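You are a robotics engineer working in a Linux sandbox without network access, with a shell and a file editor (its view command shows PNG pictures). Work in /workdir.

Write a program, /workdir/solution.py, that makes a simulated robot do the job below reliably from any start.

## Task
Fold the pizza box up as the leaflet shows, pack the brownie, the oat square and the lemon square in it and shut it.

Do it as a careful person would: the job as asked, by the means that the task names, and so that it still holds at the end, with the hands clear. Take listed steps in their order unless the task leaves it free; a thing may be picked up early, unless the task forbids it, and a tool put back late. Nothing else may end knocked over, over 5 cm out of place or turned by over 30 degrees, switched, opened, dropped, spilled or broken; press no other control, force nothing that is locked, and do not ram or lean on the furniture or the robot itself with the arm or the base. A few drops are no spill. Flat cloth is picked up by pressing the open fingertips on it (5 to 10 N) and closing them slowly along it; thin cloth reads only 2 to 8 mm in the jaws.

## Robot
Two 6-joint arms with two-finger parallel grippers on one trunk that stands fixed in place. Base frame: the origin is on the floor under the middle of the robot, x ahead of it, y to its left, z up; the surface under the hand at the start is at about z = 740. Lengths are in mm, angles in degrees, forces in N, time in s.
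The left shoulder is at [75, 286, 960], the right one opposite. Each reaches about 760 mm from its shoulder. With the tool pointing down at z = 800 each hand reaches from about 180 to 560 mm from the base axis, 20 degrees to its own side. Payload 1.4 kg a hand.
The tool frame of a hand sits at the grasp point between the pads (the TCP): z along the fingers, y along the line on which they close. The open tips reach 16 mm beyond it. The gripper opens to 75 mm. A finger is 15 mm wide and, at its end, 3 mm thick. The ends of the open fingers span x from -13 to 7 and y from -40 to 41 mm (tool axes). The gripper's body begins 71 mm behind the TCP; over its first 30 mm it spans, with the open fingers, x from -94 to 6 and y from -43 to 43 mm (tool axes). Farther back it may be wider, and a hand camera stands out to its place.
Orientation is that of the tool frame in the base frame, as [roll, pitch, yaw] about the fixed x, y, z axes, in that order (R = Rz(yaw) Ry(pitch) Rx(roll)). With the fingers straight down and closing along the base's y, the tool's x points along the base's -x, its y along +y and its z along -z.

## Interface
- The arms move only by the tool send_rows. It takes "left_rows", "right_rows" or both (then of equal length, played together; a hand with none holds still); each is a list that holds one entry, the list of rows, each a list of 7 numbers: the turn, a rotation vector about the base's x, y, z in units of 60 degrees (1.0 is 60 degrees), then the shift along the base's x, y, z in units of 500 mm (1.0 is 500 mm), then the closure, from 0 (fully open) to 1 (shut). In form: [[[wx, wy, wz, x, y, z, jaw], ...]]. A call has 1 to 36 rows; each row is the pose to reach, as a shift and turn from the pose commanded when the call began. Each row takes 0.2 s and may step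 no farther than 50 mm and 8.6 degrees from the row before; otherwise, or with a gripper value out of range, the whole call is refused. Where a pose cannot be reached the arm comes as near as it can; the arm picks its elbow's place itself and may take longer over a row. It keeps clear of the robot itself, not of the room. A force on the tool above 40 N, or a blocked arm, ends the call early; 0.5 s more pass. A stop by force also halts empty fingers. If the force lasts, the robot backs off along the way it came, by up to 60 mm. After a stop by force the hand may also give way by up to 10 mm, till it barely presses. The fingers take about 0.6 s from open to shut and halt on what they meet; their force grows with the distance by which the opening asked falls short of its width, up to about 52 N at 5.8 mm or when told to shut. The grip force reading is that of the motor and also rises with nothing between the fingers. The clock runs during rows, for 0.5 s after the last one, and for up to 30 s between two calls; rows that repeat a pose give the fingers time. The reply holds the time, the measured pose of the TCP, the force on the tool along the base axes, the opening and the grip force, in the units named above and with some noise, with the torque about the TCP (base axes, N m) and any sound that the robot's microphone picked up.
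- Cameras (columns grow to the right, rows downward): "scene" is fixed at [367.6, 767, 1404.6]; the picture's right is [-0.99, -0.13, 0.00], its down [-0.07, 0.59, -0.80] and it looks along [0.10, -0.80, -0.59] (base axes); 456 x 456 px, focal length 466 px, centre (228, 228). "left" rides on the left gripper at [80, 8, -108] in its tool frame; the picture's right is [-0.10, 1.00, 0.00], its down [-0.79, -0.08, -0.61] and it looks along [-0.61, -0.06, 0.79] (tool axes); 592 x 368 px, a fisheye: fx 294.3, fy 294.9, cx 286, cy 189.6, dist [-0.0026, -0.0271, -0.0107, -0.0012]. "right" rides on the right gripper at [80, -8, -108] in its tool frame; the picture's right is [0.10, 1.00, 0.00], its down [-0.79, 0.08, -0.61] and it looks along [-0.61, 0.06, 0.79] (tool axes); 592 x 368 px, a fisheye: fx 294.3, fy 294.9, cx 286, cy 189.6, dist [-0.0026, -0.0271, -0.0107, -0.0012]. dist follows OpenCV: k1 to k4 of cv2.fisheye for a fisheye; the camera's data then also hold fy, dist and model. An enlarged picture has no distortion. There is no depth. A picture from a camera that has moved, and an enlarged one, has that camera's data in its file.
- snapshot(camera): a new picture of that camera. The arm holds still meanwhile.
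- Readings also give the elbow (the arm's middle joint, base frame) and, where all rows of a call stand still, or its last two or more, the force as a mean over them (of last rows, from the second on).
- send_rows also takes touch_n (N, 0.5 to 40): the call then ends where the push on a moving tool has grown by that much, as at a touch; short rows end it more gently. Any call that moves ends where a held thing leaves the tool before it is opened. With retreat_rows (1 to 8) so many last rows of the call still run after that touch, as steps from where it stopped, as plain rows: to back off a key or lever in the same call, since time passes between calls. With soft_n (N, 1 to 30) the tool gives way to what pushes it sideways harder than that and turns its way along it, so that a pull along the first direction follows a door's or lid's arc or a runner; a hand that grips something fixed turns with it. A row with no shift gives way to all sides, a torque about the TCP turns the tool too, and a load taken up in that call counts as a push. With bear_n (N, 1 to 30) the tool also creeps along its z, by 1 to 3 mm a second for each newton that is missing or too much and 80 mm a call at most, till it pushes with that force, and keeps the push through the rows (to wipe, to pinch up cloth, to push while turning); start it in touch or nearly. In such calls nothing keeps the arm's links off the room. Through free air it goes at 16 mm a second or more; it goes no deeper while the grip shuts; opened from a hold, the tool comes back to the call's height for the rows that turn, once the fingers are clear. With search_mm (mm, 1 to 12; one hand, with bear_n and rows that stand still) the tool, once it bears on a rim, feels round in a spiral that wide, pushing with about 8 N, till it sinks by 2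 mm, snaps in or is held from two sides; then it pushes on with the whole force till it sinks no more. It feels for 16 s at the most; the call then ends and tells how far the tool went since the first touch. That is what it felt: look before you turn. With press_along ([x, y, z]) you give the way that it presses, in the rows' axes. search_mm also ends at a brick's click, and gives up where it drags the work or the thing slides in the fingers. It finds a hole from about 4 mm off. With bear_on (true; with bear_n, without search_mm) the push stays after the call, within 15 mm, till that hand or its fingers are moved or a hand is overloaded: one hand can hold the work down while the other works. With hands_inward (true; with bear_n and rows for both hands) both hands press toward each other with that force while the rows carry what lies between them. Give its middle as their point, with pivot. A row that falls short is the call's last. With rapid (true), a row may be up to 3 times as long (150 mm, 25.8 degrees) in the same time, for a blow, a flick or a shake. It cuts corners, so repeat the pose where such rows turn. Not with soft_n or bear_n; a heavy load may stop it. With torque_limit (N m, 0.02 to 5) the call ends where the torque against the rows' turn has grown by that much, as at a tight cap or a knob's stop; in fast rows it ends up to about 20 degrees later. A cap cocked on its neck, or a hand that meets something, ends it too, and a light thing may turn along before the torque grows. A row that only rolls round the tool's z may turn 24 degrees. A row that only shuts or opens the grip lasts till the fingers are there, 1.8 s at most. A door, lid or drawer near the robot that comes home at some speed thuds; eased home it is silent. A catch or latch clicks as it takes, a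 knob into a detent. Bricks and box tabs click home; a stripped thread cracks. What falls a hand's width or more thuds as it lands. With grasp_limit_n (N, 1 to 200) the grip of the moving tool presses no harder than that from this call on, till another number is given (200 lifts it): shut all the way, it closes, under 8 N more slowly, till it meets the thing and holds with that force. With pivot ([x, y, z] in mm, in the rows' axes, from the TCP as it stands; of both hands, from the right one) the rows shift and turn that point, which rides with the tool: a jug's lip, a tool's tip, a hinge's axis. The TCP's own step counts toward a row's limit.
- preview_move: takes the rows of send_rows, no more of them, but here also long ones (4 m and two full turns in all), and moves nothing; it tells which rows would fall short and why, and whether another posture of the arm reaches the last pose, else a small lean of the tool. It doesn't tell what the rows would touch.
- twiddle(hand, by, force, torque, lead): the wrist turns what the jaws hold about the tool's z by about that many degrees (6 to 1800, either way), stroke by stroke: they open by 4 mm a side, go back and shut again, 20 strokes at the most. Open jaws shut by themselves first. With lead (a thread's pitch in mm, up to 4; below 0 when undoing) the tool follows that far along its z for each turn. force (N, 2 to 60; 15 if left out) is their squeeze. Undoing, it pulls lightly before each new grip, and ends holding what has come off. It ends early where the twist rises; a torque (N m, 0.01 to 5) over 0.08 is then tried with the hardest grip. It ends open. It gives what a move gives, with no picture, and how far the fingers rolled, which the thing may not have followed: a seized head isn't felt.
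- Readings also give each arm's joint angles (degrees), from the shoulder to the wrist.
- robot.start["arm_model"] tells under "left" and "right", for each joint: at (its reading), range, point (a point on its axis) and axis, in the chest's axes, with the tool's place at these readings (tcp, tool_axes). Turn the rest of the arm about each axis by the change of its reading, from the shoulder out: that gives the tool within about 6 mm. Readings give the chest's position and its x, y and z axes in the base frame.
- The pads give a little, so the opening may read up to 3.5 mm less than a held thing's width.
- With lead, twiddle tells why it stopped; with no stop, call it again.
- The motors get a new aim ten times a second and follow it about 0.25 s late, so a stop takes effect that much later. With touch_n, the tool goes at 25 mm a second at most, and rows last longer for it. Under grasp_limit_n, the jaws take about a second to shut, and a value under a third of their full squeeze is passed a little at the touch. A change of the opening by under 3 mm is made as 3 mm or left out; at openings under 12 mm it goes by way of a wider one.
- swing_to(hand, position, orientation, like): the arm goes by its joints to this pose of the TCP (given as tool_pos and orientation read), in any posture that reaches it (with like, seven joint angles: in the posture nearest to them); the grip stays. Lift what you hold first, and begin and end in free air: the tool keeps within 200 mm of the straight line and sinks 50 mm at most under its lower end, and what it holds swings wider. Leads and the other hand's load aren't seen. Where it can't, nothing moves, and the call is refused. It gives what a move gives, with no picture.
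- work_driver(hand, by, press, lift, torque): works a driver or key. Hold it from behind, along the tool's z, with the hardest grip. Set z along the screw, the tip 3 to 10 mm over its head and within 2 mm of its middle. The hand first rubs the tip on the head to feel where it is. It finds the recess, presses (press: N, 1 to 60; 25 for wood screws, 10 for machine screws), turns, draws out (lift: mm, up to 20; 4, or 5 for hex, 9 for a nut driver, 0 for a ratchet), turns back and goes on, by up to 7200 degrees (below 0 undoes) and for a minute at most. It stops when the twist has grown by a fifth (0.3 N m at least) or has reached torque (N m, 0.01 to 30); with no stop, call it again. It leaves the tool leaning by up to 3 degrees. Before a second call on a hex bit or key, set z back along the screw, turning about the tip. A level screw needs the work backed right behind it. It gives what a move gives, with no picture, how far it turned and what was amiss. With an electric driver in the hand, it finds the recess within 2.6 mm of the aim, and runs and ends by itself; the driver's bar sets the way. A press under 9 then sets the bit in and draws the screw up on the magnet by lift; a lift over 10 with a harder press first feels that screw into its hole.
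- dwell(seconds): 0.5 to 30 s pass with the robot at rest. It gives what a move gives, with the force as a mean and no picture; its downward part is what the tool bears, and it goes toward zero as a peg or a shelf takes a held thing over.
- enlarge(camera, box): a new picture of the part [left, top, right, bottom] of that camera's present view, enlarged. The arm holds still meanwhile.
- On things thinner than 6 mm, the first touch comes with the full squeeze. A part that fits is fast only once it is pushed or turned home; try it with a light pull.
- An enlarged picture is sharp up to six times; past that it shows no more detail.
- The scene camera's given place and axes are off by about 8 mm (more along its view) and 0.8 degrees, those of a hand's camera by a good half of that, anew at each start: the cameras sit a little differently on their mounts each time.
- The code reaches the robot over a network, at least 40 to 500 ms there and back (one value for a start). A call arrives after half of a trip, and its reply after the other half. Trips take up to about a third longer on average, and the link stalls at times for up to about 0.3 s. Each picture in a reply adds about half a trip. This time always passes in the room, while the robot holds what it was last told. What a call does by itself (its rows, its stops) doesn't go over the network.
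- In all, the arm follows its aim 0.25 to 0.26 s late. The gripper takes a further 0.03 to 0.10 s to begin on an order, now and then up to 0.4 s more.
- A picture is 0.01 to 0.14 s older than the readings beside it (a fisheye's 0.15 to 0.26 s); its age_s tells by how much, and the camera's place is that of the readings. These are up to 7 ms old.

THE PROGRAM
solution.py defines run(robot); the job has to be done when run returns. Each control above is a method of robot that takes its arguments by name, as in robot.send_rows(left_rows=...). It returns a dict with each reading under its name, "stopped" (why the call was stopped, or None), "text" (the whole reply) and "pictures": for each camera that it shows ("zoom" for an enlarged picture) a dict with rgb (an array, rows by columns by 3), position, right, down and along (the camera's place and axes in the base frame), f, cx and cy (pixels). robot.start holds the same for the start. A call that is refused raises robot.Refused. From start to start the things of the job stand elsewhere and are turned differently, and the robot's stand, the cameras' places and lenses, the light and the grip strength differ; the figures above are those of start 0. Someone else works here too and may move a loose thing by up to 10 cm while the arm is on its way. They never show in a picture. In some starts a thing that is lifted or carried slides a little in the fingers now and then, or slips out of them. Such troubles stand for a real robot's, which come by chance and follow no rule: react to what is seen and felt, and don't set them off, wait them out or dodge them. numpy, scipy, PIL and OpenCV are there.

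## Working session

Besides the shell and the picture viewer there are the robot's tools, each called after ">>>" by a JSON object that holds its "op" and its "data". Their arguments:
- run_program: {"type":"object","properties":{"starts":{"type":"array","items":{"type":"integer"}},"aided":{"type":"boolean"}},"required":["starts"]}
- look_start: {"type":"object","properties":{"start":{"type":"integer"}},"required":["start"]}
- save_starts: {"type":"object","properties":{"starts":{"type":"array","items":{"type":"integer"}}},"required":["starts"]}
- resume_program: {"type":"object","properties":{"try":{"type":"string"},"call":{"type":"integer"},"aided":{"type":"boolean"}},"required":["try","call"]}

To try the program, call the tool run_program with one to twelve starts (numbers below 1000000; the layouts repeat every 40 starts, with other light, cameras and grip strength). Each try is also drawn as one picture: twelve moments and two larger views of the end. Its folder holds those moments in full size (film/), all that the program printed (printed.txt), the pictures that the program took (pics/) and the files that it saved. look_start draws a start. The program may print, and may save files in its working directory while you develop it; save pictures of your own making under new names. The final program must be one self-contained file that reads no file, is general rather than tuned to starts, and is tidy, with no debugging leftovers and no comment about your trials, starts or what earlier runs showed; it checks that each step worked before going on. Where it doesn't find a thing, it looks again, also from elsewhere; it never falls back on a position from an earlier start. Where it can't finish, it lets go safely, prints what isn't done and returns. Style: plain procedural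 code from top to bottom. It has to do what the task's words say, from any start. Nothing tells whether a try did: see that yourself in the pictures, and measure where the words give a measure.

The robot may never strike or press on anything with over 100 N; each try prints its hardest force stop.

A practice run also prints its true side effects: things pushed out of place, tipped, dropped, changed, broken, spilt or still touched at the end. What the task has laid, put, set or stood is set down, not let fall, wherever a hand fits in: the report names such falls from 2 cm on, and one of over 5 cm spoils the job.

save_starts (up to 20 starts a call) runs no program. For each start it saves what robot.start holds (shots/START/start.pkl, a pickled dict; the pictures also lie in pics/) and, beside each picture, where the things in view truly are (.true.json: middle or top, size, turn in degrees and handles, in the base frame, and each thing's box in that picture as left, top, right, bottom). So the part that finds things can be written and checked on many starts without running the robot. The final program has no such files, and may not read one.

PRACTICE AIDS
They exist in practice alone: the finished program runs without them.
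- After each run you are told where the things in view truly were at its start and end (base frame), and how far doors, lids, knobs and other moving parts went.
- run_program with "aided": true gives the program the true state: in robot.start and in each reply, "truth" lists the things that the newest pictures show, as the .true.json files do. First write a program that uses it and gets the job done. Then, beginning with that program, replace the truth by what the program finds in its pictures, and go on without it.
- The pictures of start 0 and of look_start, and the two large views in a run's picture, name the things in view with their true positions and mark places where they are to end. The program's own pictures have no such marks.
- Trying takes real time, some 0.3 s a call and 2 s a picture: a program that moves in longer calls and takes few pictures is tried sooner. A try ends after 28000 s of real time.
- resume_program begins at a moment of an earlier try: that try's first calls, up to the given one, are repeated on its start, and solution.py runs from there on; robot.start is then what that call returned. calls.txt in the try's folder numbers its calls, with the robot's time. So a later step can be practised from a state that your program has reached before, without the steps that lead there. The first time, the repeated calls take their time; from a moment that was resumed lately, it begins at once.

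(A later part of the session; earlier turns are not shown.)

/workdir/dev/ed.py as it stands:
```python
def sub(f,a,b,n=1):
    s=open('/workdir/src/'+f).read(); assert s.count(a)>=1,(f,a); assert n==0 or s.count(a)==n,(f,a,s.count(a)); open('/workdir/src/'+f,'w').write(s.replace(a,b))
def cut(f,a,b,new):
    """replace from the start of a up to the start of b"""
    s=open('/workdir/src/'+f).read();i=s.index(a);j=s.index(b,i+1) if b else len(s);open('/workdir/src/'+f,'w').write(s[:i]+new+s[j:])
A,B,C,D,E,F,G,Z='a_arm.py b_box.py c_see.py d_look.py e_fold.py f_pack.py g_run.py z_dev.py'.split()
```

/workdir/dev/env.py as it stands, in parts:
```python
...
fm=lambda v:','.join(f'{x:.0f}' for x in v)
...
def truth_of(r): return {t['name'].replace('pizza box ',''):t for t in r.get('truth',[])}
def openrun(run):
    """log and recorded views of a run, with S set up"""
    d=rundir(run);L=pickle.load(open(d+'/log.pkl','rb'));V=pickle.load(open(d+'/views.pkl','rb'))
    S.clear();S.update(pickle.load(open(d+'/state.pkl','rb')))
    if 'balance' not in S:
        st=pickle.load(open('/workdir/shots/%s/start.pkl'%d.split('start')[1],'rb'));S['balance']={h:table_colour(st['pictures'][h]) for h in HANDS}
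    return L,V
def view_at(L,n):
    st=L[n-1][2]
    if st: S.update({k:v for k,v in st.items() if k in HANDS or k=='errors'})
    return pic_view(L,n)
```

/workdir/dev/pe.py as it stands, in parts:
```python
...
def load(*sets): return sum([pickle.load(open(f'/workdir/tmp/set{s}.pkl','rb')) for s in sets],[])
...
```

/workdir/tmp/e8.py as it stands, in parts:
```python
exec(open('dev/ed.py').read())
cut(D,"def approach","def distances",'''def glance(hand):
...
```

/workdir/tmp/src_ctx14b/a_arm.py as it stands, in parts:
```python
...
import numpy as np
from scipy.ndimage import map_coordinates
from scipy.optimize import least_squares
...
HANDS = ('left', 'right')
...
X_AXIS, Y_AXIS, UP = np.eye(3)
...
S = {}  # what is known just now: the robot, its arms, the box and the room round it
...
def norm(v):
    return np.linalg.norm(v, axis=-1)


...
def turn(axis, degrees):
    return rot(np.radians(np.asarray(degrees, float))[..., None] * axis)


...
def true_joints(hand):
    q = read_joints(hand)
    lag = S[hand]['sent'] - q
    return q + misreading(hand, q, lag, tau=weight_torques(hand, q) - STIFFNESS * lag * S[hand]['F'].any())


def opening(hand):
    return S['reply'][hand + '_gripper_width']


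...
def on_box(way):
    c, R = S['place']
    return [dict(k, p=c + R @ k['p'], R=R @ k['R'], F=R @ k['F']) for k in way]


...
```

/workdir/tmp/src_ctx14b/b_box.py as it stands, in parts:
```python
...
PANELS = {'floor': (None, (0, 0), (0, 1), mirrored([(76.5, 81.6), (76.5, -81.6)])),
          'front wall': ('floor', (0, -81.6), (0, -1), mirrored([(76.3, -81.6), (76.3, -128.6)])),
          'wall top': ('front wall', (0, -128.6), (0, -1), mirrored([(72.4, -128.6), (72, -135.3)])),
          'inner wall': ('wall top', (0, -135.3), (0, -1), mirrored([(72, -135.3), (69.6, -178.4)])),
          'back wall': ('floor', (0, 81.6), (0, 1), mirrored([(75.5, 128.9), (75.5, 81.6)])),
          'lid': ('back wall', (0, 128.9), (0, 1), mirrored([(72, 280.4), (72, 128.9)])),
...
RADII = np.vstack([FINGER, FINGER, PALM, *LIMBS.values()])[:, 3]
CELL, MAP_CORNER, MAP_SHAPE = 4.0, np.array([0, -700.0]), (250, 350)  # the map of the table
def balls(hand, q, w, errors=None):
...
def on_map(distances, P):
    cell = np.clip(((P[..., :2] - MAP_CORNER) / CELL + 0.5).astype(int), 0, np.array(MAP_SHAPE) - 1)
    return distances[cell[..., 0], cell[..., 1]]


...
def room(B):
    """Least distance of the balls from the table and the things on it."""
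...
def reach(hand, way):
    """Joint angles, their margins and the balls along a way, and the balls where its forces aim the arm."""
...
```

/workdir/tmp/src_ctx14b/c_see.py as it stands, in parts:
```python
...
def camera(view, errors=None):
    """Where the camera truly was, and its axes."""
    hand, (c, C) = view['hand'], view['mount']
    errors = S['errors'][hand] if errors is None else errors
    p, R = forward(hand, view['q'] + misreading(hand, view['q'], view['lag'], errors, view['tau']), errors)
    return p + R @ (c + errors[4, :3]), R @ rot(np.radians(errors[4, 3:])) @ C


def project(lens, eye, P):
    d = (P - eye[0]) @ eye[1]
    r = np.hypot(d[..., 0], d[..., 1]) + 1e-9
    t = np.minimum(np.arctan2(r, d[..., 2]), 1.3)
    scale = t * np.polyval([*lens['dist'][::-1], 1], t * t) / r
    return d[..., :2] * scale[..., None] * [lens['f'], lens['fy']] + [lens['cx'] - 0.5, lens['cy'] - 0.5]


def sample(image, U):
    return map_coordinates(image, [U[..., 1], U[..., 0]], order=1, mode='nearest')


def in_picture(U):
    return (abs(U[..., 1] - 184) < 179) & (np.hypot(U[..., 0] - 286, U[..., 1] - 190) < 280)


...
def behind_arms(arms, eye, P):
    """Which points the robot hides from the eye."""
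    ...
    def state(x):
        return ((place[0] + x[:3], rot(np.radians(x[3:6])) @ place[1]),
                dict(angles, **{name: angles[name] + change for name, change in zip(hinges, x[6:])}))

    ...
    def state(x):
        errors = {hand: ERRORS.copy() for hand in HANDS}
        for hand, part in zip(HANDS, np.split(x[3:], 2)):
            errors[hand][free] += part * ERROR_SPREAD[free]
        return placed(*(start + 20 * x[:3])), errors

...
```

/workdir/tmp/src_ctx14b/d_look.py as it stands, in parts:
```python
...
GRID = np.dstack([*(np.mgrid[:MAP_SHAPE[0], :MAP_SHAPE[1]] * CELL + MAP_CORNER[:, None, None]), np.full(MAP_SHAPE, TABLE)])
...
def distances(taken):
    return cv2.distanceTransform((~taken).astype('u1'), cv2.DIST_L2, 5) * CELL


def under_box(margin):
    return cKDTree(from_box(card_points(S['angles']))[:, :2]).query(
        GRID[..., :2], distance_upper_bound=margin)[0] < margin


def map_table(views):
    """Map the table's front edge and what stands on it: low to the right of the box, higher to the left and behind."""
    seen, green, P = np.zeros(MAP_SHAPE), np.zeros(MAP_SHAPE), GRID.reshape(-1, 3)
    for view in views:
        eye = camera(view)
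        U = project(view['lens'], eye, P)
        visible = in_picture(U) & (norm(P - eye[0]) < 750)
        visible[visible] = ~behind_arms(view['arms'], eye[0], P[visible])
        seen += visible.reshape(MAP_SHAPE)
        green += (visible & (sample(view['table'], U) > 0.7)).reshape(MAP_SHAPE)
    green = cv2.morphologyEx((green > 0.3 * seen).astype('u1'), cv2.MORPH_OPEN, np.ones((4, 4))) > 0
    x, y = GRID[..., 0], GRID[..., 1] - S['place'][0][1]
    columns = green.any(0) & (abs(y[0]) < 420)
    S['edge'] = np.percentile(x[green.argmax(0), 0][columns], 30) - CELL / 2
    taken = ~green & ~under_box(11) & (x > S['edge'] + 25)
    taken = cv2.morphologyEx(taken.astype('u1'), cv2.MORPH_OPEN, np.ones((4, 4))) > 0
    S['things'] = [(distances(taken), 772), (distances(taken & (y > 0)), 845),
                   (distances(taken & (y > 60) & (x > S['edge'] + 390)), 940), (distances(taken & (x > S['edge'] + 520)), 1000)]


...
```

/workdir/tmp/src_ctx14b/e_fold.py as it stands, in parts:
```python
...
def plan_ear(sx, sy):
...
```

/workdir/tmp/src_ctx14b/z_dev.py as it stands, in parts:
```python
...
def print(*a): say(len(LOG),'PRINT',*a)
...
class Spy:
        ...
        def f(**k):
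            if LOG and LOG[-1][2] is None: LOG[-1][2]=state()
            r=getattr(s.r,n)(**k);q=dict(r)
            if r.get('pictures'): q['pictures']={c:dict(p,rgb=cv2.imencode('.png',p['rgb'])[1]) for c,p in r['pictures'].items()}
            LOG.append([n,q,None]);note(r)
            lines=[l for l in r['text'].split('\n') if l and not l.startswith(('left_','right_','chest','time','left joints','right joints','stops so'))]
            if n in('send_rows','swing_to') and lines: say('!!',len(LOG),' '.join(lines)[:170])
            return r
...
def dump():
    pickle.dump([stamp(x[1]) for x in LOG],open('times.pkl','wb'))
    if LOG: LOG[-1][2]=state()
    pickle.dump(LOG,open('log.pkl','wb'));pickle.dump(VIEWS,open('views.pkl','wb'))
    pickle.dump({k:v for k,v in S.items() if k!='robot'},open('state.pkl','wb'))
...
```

```bash
cd /workdir; cat > tmp/t70.py <<'E'
exec(open('dev/env.py').read())
L,V=openrun('071_start45')
for n in range(200,216):
    t,r,st=L[n-1]
    T=truth_of(r);c=T.get('carbon cartridge')
    if 'left_tool_pos' not in r: print(n,t,c and (c['centre'],c.get('tilt')));continue
    S['reply']=r;S.update({k:v for k,v in st.items() if k in HANDS or k in('errors','place')})
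    B=balls('left',true_joints('left'),opening('left'))
    d=np.hypot(np.maximum(norm(B[:,:2]-[389,345])-19,0),np.maximum(B[:,2]-840,0))-RADII
    print(n,t,c and (c['centre'],c.get('tilt')),'d %.0f ball %d'%(d.min(),d.argmin()),B[d.argmin()],'room %.0f'%room(B),S['gauge'])
S['place']=L[203][2]['place'];S['angles']=L[203][2]['angles']
hand,push,pitch,hold=plan_ear(-1,-1)[1:]
Q,m,B,aim=reach(hand,on_box(push))
for b,a in zip(B,aim):
    d=np.hypot(np.maximum(norm(b[:,:2]-[389,345])-19,0),np.maximum(b[:,2]-840,0))-RADII
    d2=np.hypot(np.maximum(norm(a[:,:2]-[389,345])-19,0),np.maximum(a[:,2]-840,0))-RADII
    print('%.0f %d aimed %.0f room %.0f'%(d.min(),d.argmin(),d2.min(),room(b)),b[d.argmin()])
E
timeout 200 python3 tmp/t70.py
```

```text
200 send_rows ([389.0, 345.0, 790.0], 0) d 109 ball 4 [457.2 259.5 924.8] room 79 [-0.6 -0.8 -0.3]
201 snapshot ([389.0, 345.0, 790.0], 0)
202 send_rows ([389.0, 345.0, 790.0], 0) d 173 ball 5 [261.6 377.4 979.7] room 153 [-0.6 -0.8 -0.3]
203 send_rows None d 173 ball 5 [261.4 377.4 979.6] room 153 [-0.6 -0.8 -0.3]
204 snapshot None
205 send_rows None d 173 ball 5 [261.3 377.4 979.5] room 153 [-0.6 -0.8 -0.3]
206 send_rows ([389.0, 345.0, 790.0], 0) d 15 ball 4 [384.9 300.2 854.2] room 27 [-0.6 -0.8 -0.3]
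207 snapshot ([389.0, 345.0, 790.0], 0)
208 send_rows None d 85 ball 4 [343.2 235.  846.9] room 66 [-0.6 -0.8 -0.3]
209 send_rows None d 64 ball 4 [362.6 257.4 870.2] room 74 [-0.6 -0.8 -0.3]
210 send_rows None d 105 ball 2 [369.1 202.3 823.1] room 59 [-0.6 -0.8 -0.3]
211 send_rows ([347.0, 347.0, 759.0], 90) d 97 ball 10 [387.1 206.3 854. ] room 57 [-0.6 -0.8 -0.3]
212 send_rows None d 94 ball 2 [388.  214.1 863. ] room 100 [-0.6 -0.8 -0.3]
213 send_rows None d 175 ball 5 [263.4 380.8 982.4] room 155 [-0.6 -0.8 -0.3]
214 send_rows None d 175 ball 5 [263.5 381.1 982.6] room 155 [-0.6 -0.8 -0.3]
215 send_rows None d 175 ball 5 [263.4 381.1 982.7] room 155 [-0.6 -0.8 -0.3]
18 4 aimed 18 room 29 [387.4 297.6 857.5]
3 11 aimed 2 room 15 [372.6 302.1 826.1]
4 11 aimed 3 room 19 [371.  301.5 826.1]
11 11 aimed 10 room 26 [363.9 297.7 826.4]
18 11 aimed 17 room 34 [357.4 292.9 826.9]
26 11 aimed 26 room 39 [351.8 286.7 828.1]
35 11 aimed 35 room 43 [347.2 279.5 831.2]
43 11 aimed 44 room 46 [344.  271.7 834.6]
51 11 aimed 52 room 48 [342.  263.5 838.2]
59 11 aimed 60 room 50 [341.4 255.2 842.4]
66 11 aimed 67 room 53 [341.2 247.7 846.7]
71 11 aimed 71 room 55 [333.3 245.8 848.8]
74 4 aimed 75 room 57 [346.4 245.3 831.7]
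79 4 aimed 78 room 59 [338.9 244.3 833.6]
82 9 aimed 82 room 61 [354.  234.7 840.5]
85 9 aimed 84 room 63 [356.4 230.5 845.1]
88 4 aimed 87 room 64 [339.4 233.5 844.4]
81 9 aimed 82 room 61 [353.5 235.6 839.5]
71 11 aimed 71 room 55 [333.3 245.8 848.8]
53 11 aimed 53 room 48 [341.8 261.7 839. ]
64 4 aimed 64 room 78 [361.1 256.8 869. ]
```

```bash
cd /workdir; cat > tmp/t71.py <<'E'
exec(open('dev/env.py').read())
ims=[]
for d in sorted(glob.glob('runs/071_start*')+glob.glob('runs/070_start*')):
    st=pickle.load(open(d+'/state.pkl','rb'));L=pickle.load(open(d+'/log.pkl','rb'))
    T={}
    for t,r,s in L[:50]: T.update(truth_of(r))
    o=[]
    im=np.dstack([np.where(dd==0,200,0) for dd,_ in st['things'][:3]]).astype('u1')
    im=cv2.resize(im,None,fx=2,fy=2,interpolation=0)
    for n,t in T.items():
        if 'cartridge' in n:
            P=np.array(t['centre'])+19*turn(UP,np.arange(0,360,15))@X_AXIS
            o.append('%s %.0f'%(n[:4],on_map(st['things'][1][0],P).max()))
            c=(np.array(t['centre'][:2])-MAP_CORNER)/CELL*2+1
            cv2.circle(im,(int(c[1]),int(c[0])),9,(0,0,255),1)
    print(d[5:],o)
    ims.append(im[100:380,400:680][::-1,::-1])
cv2.imwrite('tmp/a.png',np.vstack([np.hstack(ims[i:i+5]) for i in (0,5,10)]))
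E
timeout 300 python3 tmp/t71.py
```

```text
070_start13 ['sedi 9', 'mine 8', 'carb 14']
070_start17 ['mine 9', 'carb 17', 'sedi 12']
070_start2 ['carb 13', 'mine 9', 'sedi 8']
070_start21 ['carb 0', 'sedi 11', 'mine 0']
070_start24 ['carb 26', 'mine 17', 'sedi 17']
070_start30 ['carb 17', 'mine 9', 'sedi 12']
070_start34 ['carb 14', 'mine 8', 'sedi 11']
070_start36 ['carb 14', 'mine 9', 'sedi 11']
070_start39 ['carb 13', 'mine 12', 'sedi 11']
070_start8 ['carb 17', 'mine 9', 'sedi 9']
071_start40 ['carb 17', 'mine 9', 'sedi 9']
071_start45 ['carb 14', 'mine 9', 'sedi 11']
071_start48 ['carb 18', 'mine 9', 'sedi 14']
071_start49 ['carb 16', 'mine 9', 'sedi 9']
071_start53 ['sedi 9', 'mine 8', 'carb 17']
071_start57 ['carb 14', 'mine 9', 'sedi 9']
071_start59 ['sedi 11', 'carb 18', 'mine 11']
071_start66 ['carb 20', 'mine 8', 'sedi 9']
071_start71 ['carb 17', 'mine 8', 'sedi 9']
071_start78 ['carb 17', 'mine 12', 'sedi 11']
```

View /workdir/tmp/a.png

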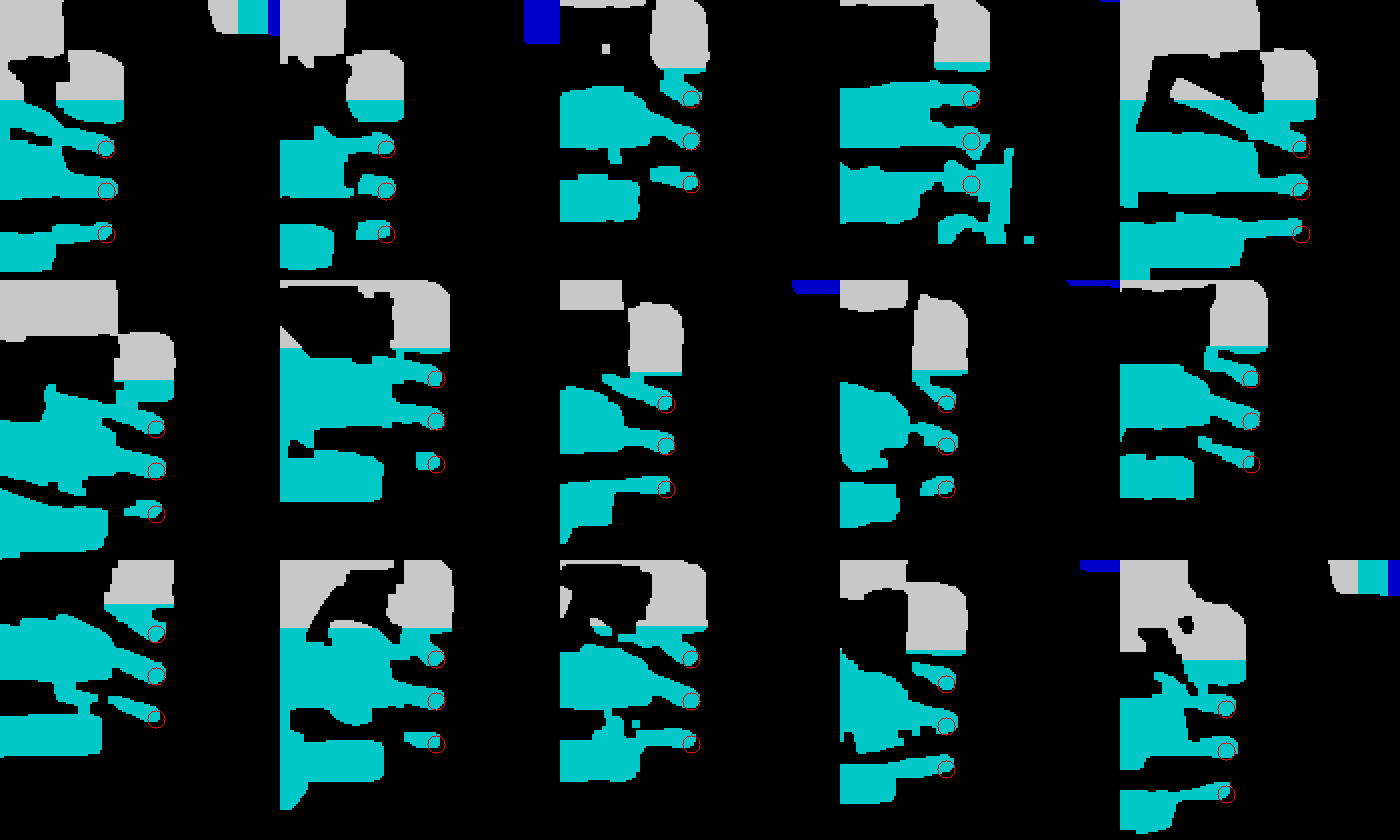

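```bash
cd /workdir; cat > tmp/t72.py <<'E'
exec(open('dev/env.py').read())
out={}
ims=[]
for d in sorted(glob.glob('runs/071_start*')+glob.glob('runs/070_start*')):
    L,V=openrun(d[5:]);err=S['errors']
    n0=int([l for l in open(d+'/out.txt') if ' survey ' in l][0].split()[0])
    T={}
    for t,r,s in L[:n0]: T.update(truth_of(r))
    views=[]
    for n in range(1,n0+1):
        if L[n-1][0]=='snapshot':
            v=view_at(L,n);S['errors']=err;views.append(v)
    st=L[n0-1][2];S['place']=L[n0][2]['place'];S['angles']={n:0 for n in PANELS}
    P=GRID.reshape(-1,3);cols=[];vis=[]
    best=(0,None)
    for v in views:
        eye=camera(v);U=project(v['lens'],eye,P);visible=in_picture(U)&(norm(P-eye[0])<750)
        visible[visible]=~behind_arms(v['arms'],eye[0],P[visible])
        cols.append(np.dstack([sample(v['tint'][...,i],U).reshape(MAP_SHAPE) for i in range(3)]+[sample(v['table'],U).reshape(MAP_SHAPE)]).astype('f2'));vis.append(visible.reshape(MAP_SHAPE))
        c=np.array(T['carbon cartridge']['centre'])-50*UP;u=project(v['lens'],eye,c)
        s=in_picture(u)*(300-norm(u-[286,120]))
        if s>best[0]: best=(s,v,u)
    _,v,u=best;u=np.clip(u.astype(int),[70,70],[522,298])
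    a=np.clip(v['rgb'][u[1]-70:u[1]+70,u[0]-70:u[0]+70,::-1]*1.5,0,255).astype('u1');b=np.dstack([v['table'][u[1]-70:u[1]+70,u[0]-70:u[0]+70]*255]*3).astype('u1')
    ims.append(np.hstack([a,b]))
    out[d[5:]]=dict(cols=np.array(cols),vis=np.array(vis),T=T,place=S['place'],edge=S['edge'])
pickle.dump(out,open('tmp/maps.pkl','wb'))
cv2.imwrite('tmp/a.png',np.vstack([np.hstack(ims[i:i+5]) for i in (0,5,10,15)]))
E
timeout 500 python3 tmp/t72.py; ls -la tmp/maps.pkl
```

```text
Traceback (most recent call last):
  File "/workdir/tmp/t72.py", line 13, in <module>
    st=L[n0-1][2];S['place']=L[n0][2]['place'];S['angles']={n:0 for n in PANELS}
                             ~^^^^
IndexError: list index out of range
ls: cannot access 'tmp/maps.pkl': No such file or directory
```

View /workdir/tmp/a.png

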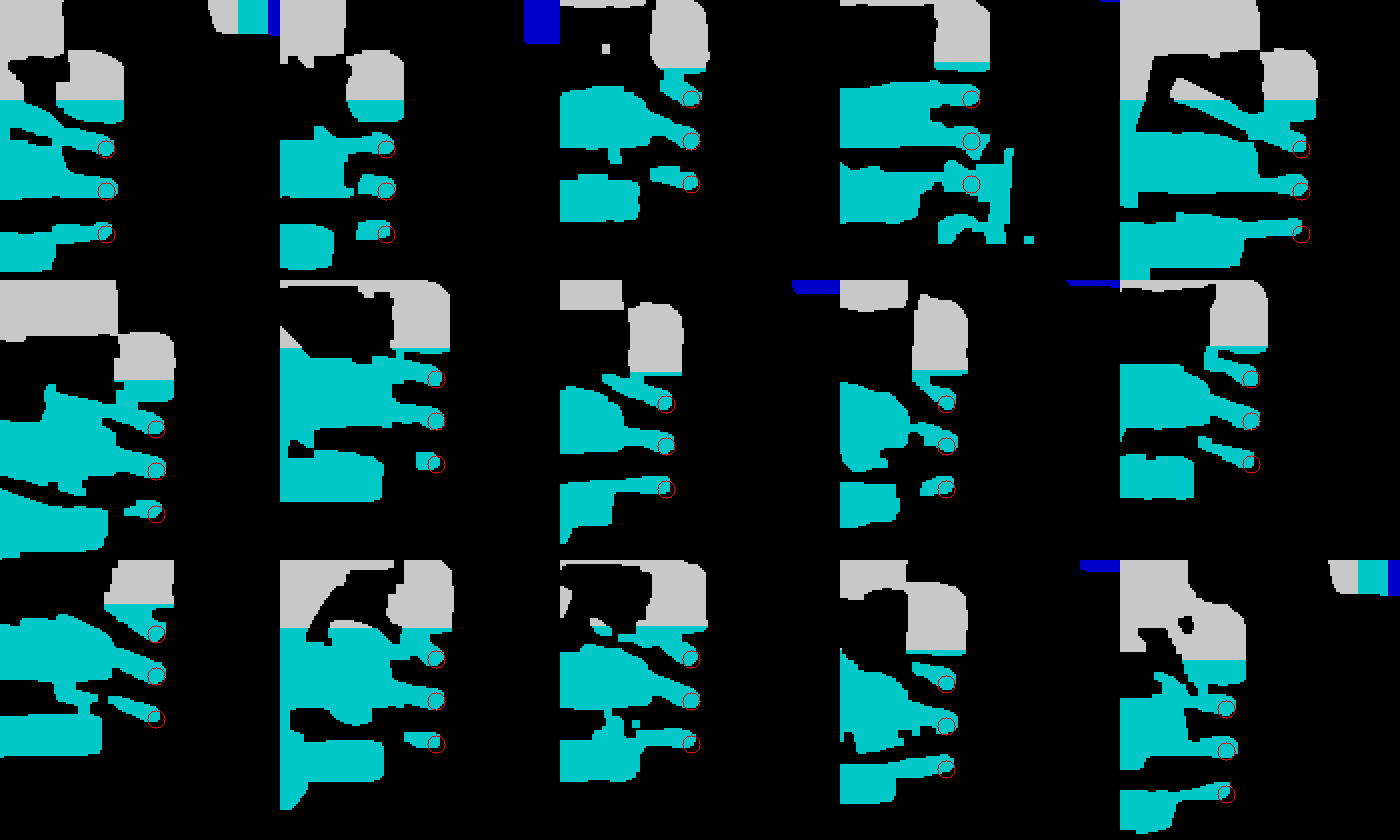

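```bash
cd /workdir; sed -i "s/S\['place'\]=L\[n0\]\[2\]\['place'\]/S['place']=L[min(n0,len(L)-1)][2]['place']/" tmp/t72.py; timeout 500 python3 tmp/t72.py; ls -la tmp/maps.pkl
```

```text
-rw-r--r-- 1 agent agent 330867525 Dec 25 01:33 tmp/maps.pkl
```

View /workdir/tmp/a.png

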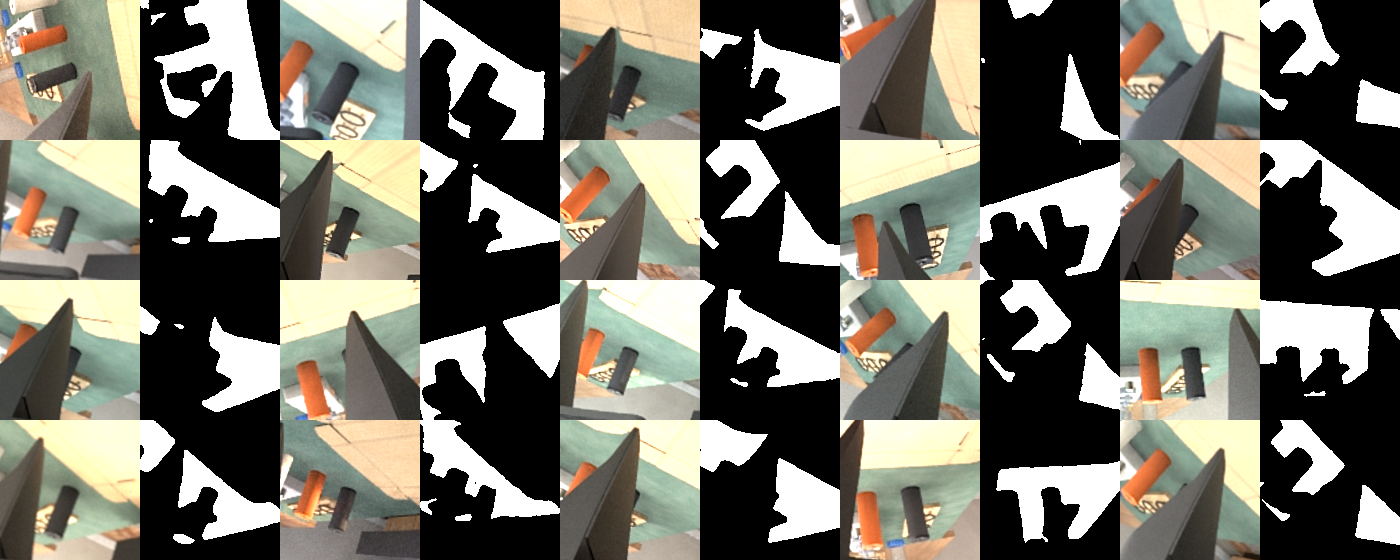

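```bash
cd /workdir; cat > tmp/t73.py <<'E'
exec(open('dev/env.py').read())
M=pickle.load(open('tmp/maps.pkl','rb'))
S['angles']={n:0 for n in PANELS}
def test(f,vote,draw=False):
    miss=[];fp=[];ims=[]
    for k,m in M.items():
        S['place']=m['place'];c=m['cols'].astype('f4');g=(m['vis']&f(*np.moveaxis(c,3,0))).sum(0);seen=m['vis'].sum(0)
        green=cv2.morphologyEx((g>vote*seen).astype('u1'),cv2.MORPH_OPEN,np.ones((4,4)))>0
        if 'ub' not in m: m['ub']=under_box(11);m['ub2']=under_box(70)
        x,y=GRID[...,0],GRID[...,1]-S['place'][0][1]
        taken=~green&~m['ub']&(x>m['edge']+25);taken=cv2.morphologyEx(taken.astype('u1'),cv2.MORPH_OPEN,np.ones((4,4)))>0
        D=distances(taken);near=np.zeros(MAP_SHAPE,bool);mm=[]
        for n,t in m['T'].items():
            if 'cartridge' in n:
                mm.append(on_map(D,np.array(t['centre'])+19*turn(UP,np.arange(-150,-29,15))@X_AXIS).max());near|=norm(GRID[...,:2]-t['centre'][:2])<32
        miss.append(max(mm));fp.append((taken&m['ub2']&(y>0)&~near).sum())
        im=cv2.resize(np.dstack([taken*200]*3).astype('u1'),None,fx=1.5,fy=1.5,interpolation=0)
        for n,t in m['T'].items():
            if 'cartridge' in n: cc=(np.array(t['centre'][:2])-MAP_CORNER)/CELL*1.5+.7;cv2.circle(im,(int(cc[1]),int(cc[0])),7,(0,0,255),1)
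        ims.append(im[30:300,120:450][::-1,::-1])
    print(fm(miss),'|',fm(fp))
    if draw: cv2.imwrite('tmp/a.png',np.vstack([np.hstack(ims[i:i+5]) for i in (0,5,10,15)]))
test(lambda r,b,l,t:t>.7,.3)
test(lambda r,b,l,t:t>.7,.55)
test(lambda r,b,l,t:(t>.7)&(r<.1),.3)
test(lambda r,b,l,t:(t>.7)&(r<.1),.5)
test(lambda r,b,l,t:(t>.7)&(r<.07)&(l>-.6),.4)
test(lambda r,b,l,t:(t>.7)&(r<.07)&(l>-.6),.55,1)
test(lambda r,b,l,t:(t>.7)&(r<.05),.4)
E
timeout 500 python3 tmp/t73.py
```

```text
14,17,13,14,26,17,14,14,13,18,17,14,18,14,17,14,18,20,17,17 | 41,0,266,0,0,102,0,0,351,26,218,0,28,128,44,0,0,0,0,233
13,14,11,11,23,14,14,14,11,14,17,14,17,14,14,14,17,17,14,14 | 50,0,326,0,0,110,0,0,382,30,274,0,29,151,57,0,0,8,0,238
14,17,13,14,26,17,14,14,13,18,17,14,18,14,17,14,18,20,17,17 | 41,0,279,0,0,102,0,0,358,26,237,0,28,145,44,0,0,0,0,236
13,14,11,11,23,14,14,14,11,14,17,14,17,14,14,14,17,17,14,14 | 50,0,325,0,0,106,0,0,374,30,275,0,28,160,57,0,0,0,0,246
11,13,9,13,20,13,11,13,11,13,14,11,14,13,11,13,17,9,13,14 | 46,0,322,0,0,106,0,0,389,26,272,0,28,161,56,0,0,0,0,268
11,13,8,11,20,11,11,13,9,13,11,11,14,13,11,13,17,9,11,14 | 50,0,344,0,0,110,0,0,404,30,326,0,29,179,57,0,0,8,0,296
13,14,11,13,26,17,14,14,11,18,17,14,18,14,14,14,17,17,14,14 | 54,0,336,0,0,110,0,0,420,27,320,0,28,179,57,0,0,0,0,293
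```

```bash
cd /workdir; sed -i "s/green=cv2.morphologyEx((g>vote\*seen).astype('u1'),cv2.MORPH_OPEN,np.ones((4,4)))>0/green=binary_opening(g>vote*seen,np.ones((4,4)))/; s/taken=cv2.morphologyEx(taken.astype('u1'),cv2.MORPH_OPEN,np.ones((4,4)))>0/taken=binary_opening(taken,np.ones((4,4)))/; s/^M=pickle/from scipy.ndimage import binary_opening\nM=pickle/" tmp/t73.py; timeout 500 python3 tmp/t73.py; grep -h " survey " runs/071_start*/out.txt | sed 's/.*edge//'
```

```text
4,6,4,4,14,6,9,4,4,8,6,4,8,4,6,4,8,9,6,6 | 76,0,335,0,0,80,0,0,429,22,271,0,23,187,77,0,0,0,0,302
4,4,4,0,13,4,4,4,0,4,6,4,6,4,4,4,6,6,4,4 | 83,0,381,0,0,90,0,0,460,26,311,0,27,201,94,0,0,24,0,310
4,6,4,4,14,6,9,4,4,8,6,4,8,4,6,4,8,9,6,6 | 76,0,341,0,0,80,0,0,432,22,277,0,23,205,77,0,0,0,0,306
4,4,4,0,13,4,4,4,0,4,6,4,6,4,4,4,6,6,4,4 | 83,0,378,0,0,86,0,0,451,26,308,0,25,214,94,0,0,13,0,318
0,4,4,4,9,4,4,4,0,4,4,4,4,4,0,4,6,0,4,4 | 79,0,370,0,0,86,0,0,460,22,304,0,23,224,89,0,0,0,0,340
0,4,0,0,9,0,4,4,0,4,0,4,4,4,0,4,6,0,0,4 | 83,0,392,0,0,90,0,0,482,26,352,0,27,234,94,0,0,24,0,364
4,4,4,4,14,6,4,4,0,8,6,4,8,4,4,4,6,6,4,4 | 87,0,385,0,0,89,0,0,489,25,342,0,23,242,92,0,0,0,0,362
 278.0 275.0 410,72,-52
 230.0 225.0 355,113,-95
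 234.0 225.0 407,111,-84
 186.0 175.0 442,190,-76
 166.0 125.0 310,123,-95
 166.0 125.0 314,238,-108
 166.0 125.0 321,110,-108
 278.0 275.0 379,67,-84
 182.0 175.0 346,259,-98
 182.0 175.0 420,210,-76
```

View /workdir/tmp/a.png

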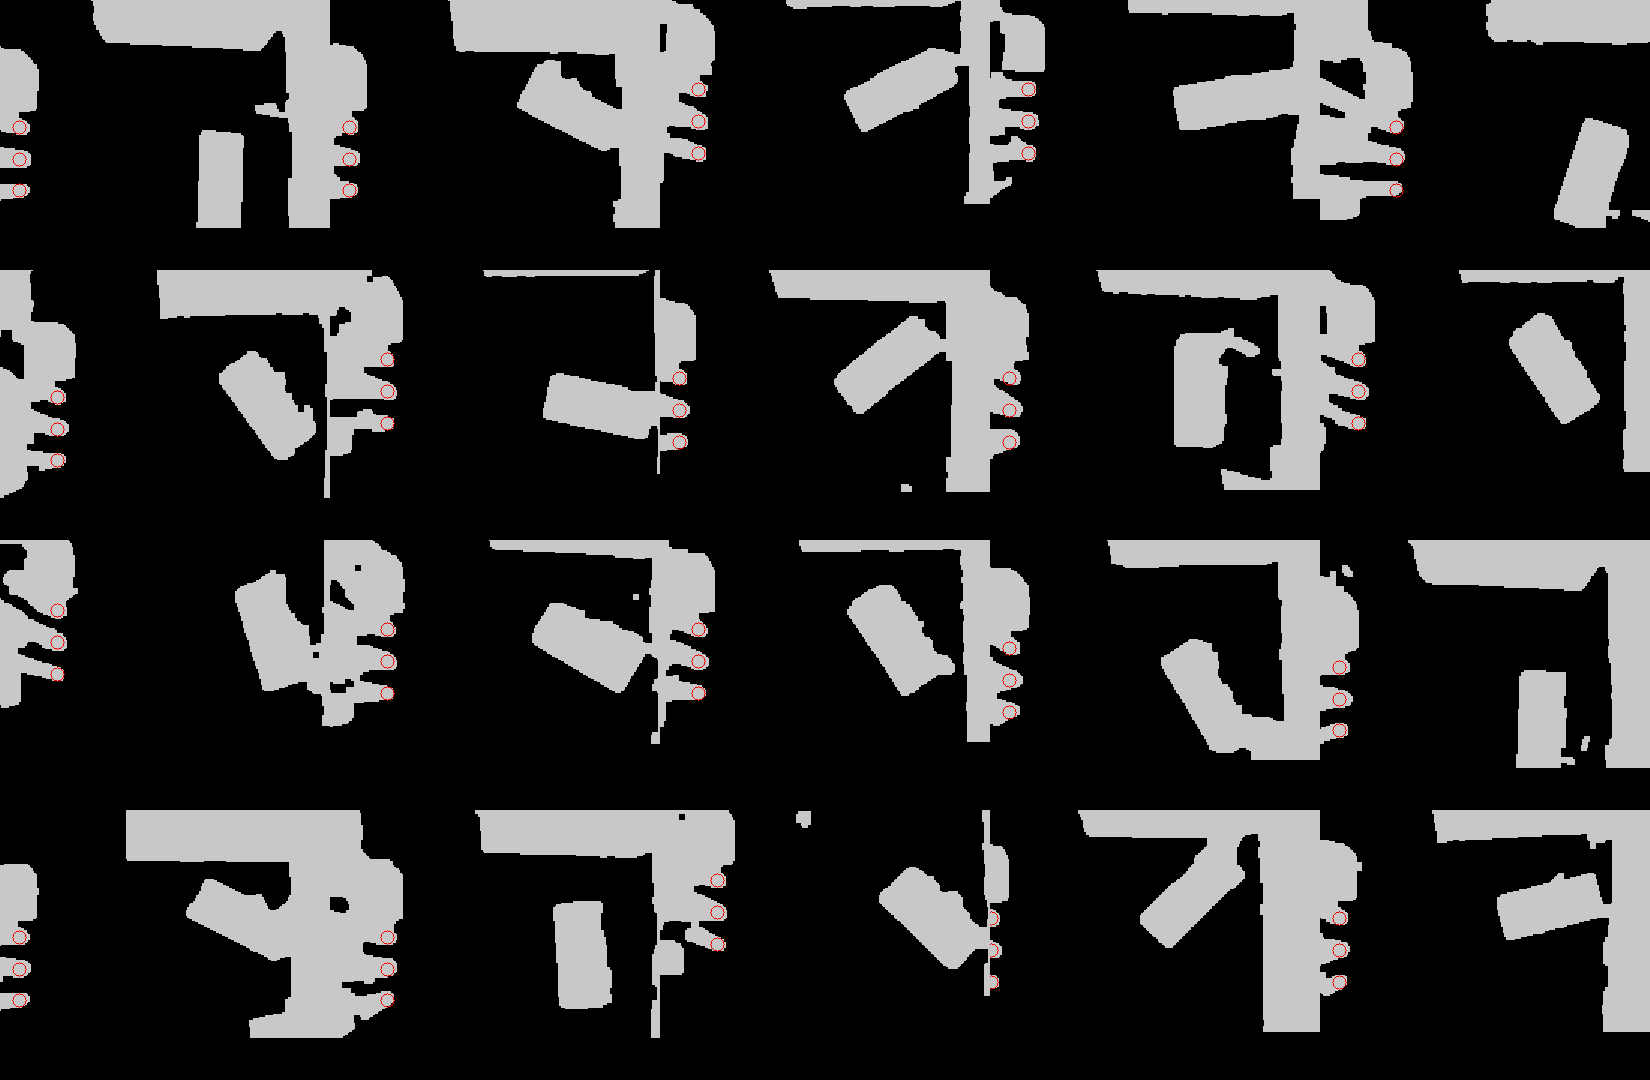

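```bash
cd /workdir; rm tmp/maps.pkl; cp -r src tmp/src_ctx15a; python3 - <<'E'
exec(open('dev/ed.py').read())
sub(A,"import map_coordinates","import binary_opening, map_coordinates")
sub(D,"(visible & (sample(view['table'], U) > 0.7))","(visible & (sample(view['table'] * (view['tint'][..., 2] > -0.6), U) > 0.7))")
sub(D,"green = cv2.morphologyEx((green > 0.3 * seen).astype('u1'), cv2.MORPH_OPEN, np.ones((4, 4))) > 0","green = binary_opening(green > 0.4 * seen, np.ones((4, 4)))")
sub(D,"30) - CELL / 2","30)")
sub(D,"""    taken = ~green & ~under_box(11) & (x > S['edge'] + 25)
    taken = cv2.morphologyEx(taken.astype('u1'), cv2.MORPH_OPEN, np.ones((4, 4))) > 0
""","""    taken = binary_opening(~green & ~under_box(11) & (x > S['edge'] + 25), np.ones((4, 4)))
""")
E
(SETS=71,70 timeout 550 python3 tmp/t47.py "side,ear,front wall,back wall,wing,flap" 0 2 > tmp/o0.txt &  SETS=71,70 timeout 550 python3 tmp/t47.py "side,ear,front wall,back wall,wing,flap" 1 2 > tmp/o1.txt; wait); cat tmp/o0.txt tmp/o1.txt
```

```text
side 98 -3,-1,1,2,21 | 0,1,1,3,5 | 64,74,87,89,91
ear 49 -5,-2,-0,3,3 | -3,-1,0,1,2 | 0,1,2,3,3 | 64,77,84,87,89
front wall 34 -9,-4,-0,3,6 | -4,-1,1,4,8 | 1,1,2,4,14 | 36,66,81,89,91
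flap 29 -14,-4,1,3,7 | 0,1,2,4,5 | 56,70,82,85,87
wing 75 -3,-2,1,4,10 | 0,1,2,4,5 | 55,66,75,85,88
back wall 19 -4,-0,1,145,151 | -3,-1,1,31,32 | 1,1,2,217,233 | 23,31,72,80,85
  71/45:694 q0.61 d1 92/30 87/7 89/100; 71/48:299 q0.78 d1 45/52 34/12 4/2; 71/48:316 q0.77 d2 45/52 33/12 4/1; 71/49:106 q0.69 d5 111/90; 71/59:94 q0.70 d1 110/92; 71/71:371 q0.81 d1 60/54 2/16 3/1; 71/78:514 q0.70 d2 74/67; 71/78:639 q0.36 d215 91/29 93/6 84/67; 71/78:644 q0.23 d233 92/29 94/6 89/67; 71/78:649 q0.32 d228 93/29 86/6 89/67; 71/78:654 q0.29 d142 78/29 8/6 56/67; 70/2:371 q0.70 d5 90/103; 70/39:333 q0.36 d14 53/63 32/15 4/6 (433s)
side 98 -9,-1,0,1,23 | 0,1,1,3,75 | 15,72,87,89,91
ear 52 -3,-2,-0,3,4 | -2,-0,0,1,2 | 0,1,2,3,4 | 69,75,84,87,88
front wall 30 -9,-3,-0,2,13 | -4,-1,1,13,25 | 0,1,2,4,8 | 62,71,81,86,90
flap 27 -6,-3,1,6,11 | 0,1,2,3,4 | 58,71,83,86,87
wing 78 -4,-2,1,4,12 | 0,1,2,4,5 | 51,63,75,85,87
back wall 18 -3,-1,1,145,153 | -2,-1,1,32,33 | 1,1,2,201,254 | 23,28,74,81,85
  71/40:154 q0.65 d2 106/89; 71/40:559 q0.56 d2 92/30 87/7 89/99; 71/48:260 q0.73 d2 42/51 52/7 8/1; 71/57:114 q0.67 d1 111/87; 71/59:144 q0.71 d2 111/93; 71/71:164 q0.15 d75 86/85; 71/71:389 q0.84 d1 11/1; 71/78:641 q0.27 d231 95/29 92/6 89/67; 71/78:646 q0.23 d84 83/29 84/6 89/67; 71/78:651 q0.29 d254 95/29 92/6 89/67; 71/78:656 q0.37 d188 91/29 30/6 57/67; 70/17:396 q0.62 d8 65/53 46/43 69/3; 70/17:439 q0.70 d7 54/53 52/51 78/6; 70/8:240 q0.72 d5 45/52 49/52 47/7; 70/8:512 q0.77 d1 12/0; 70/8:592 q0.81 d1 12/0 (397s)
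```

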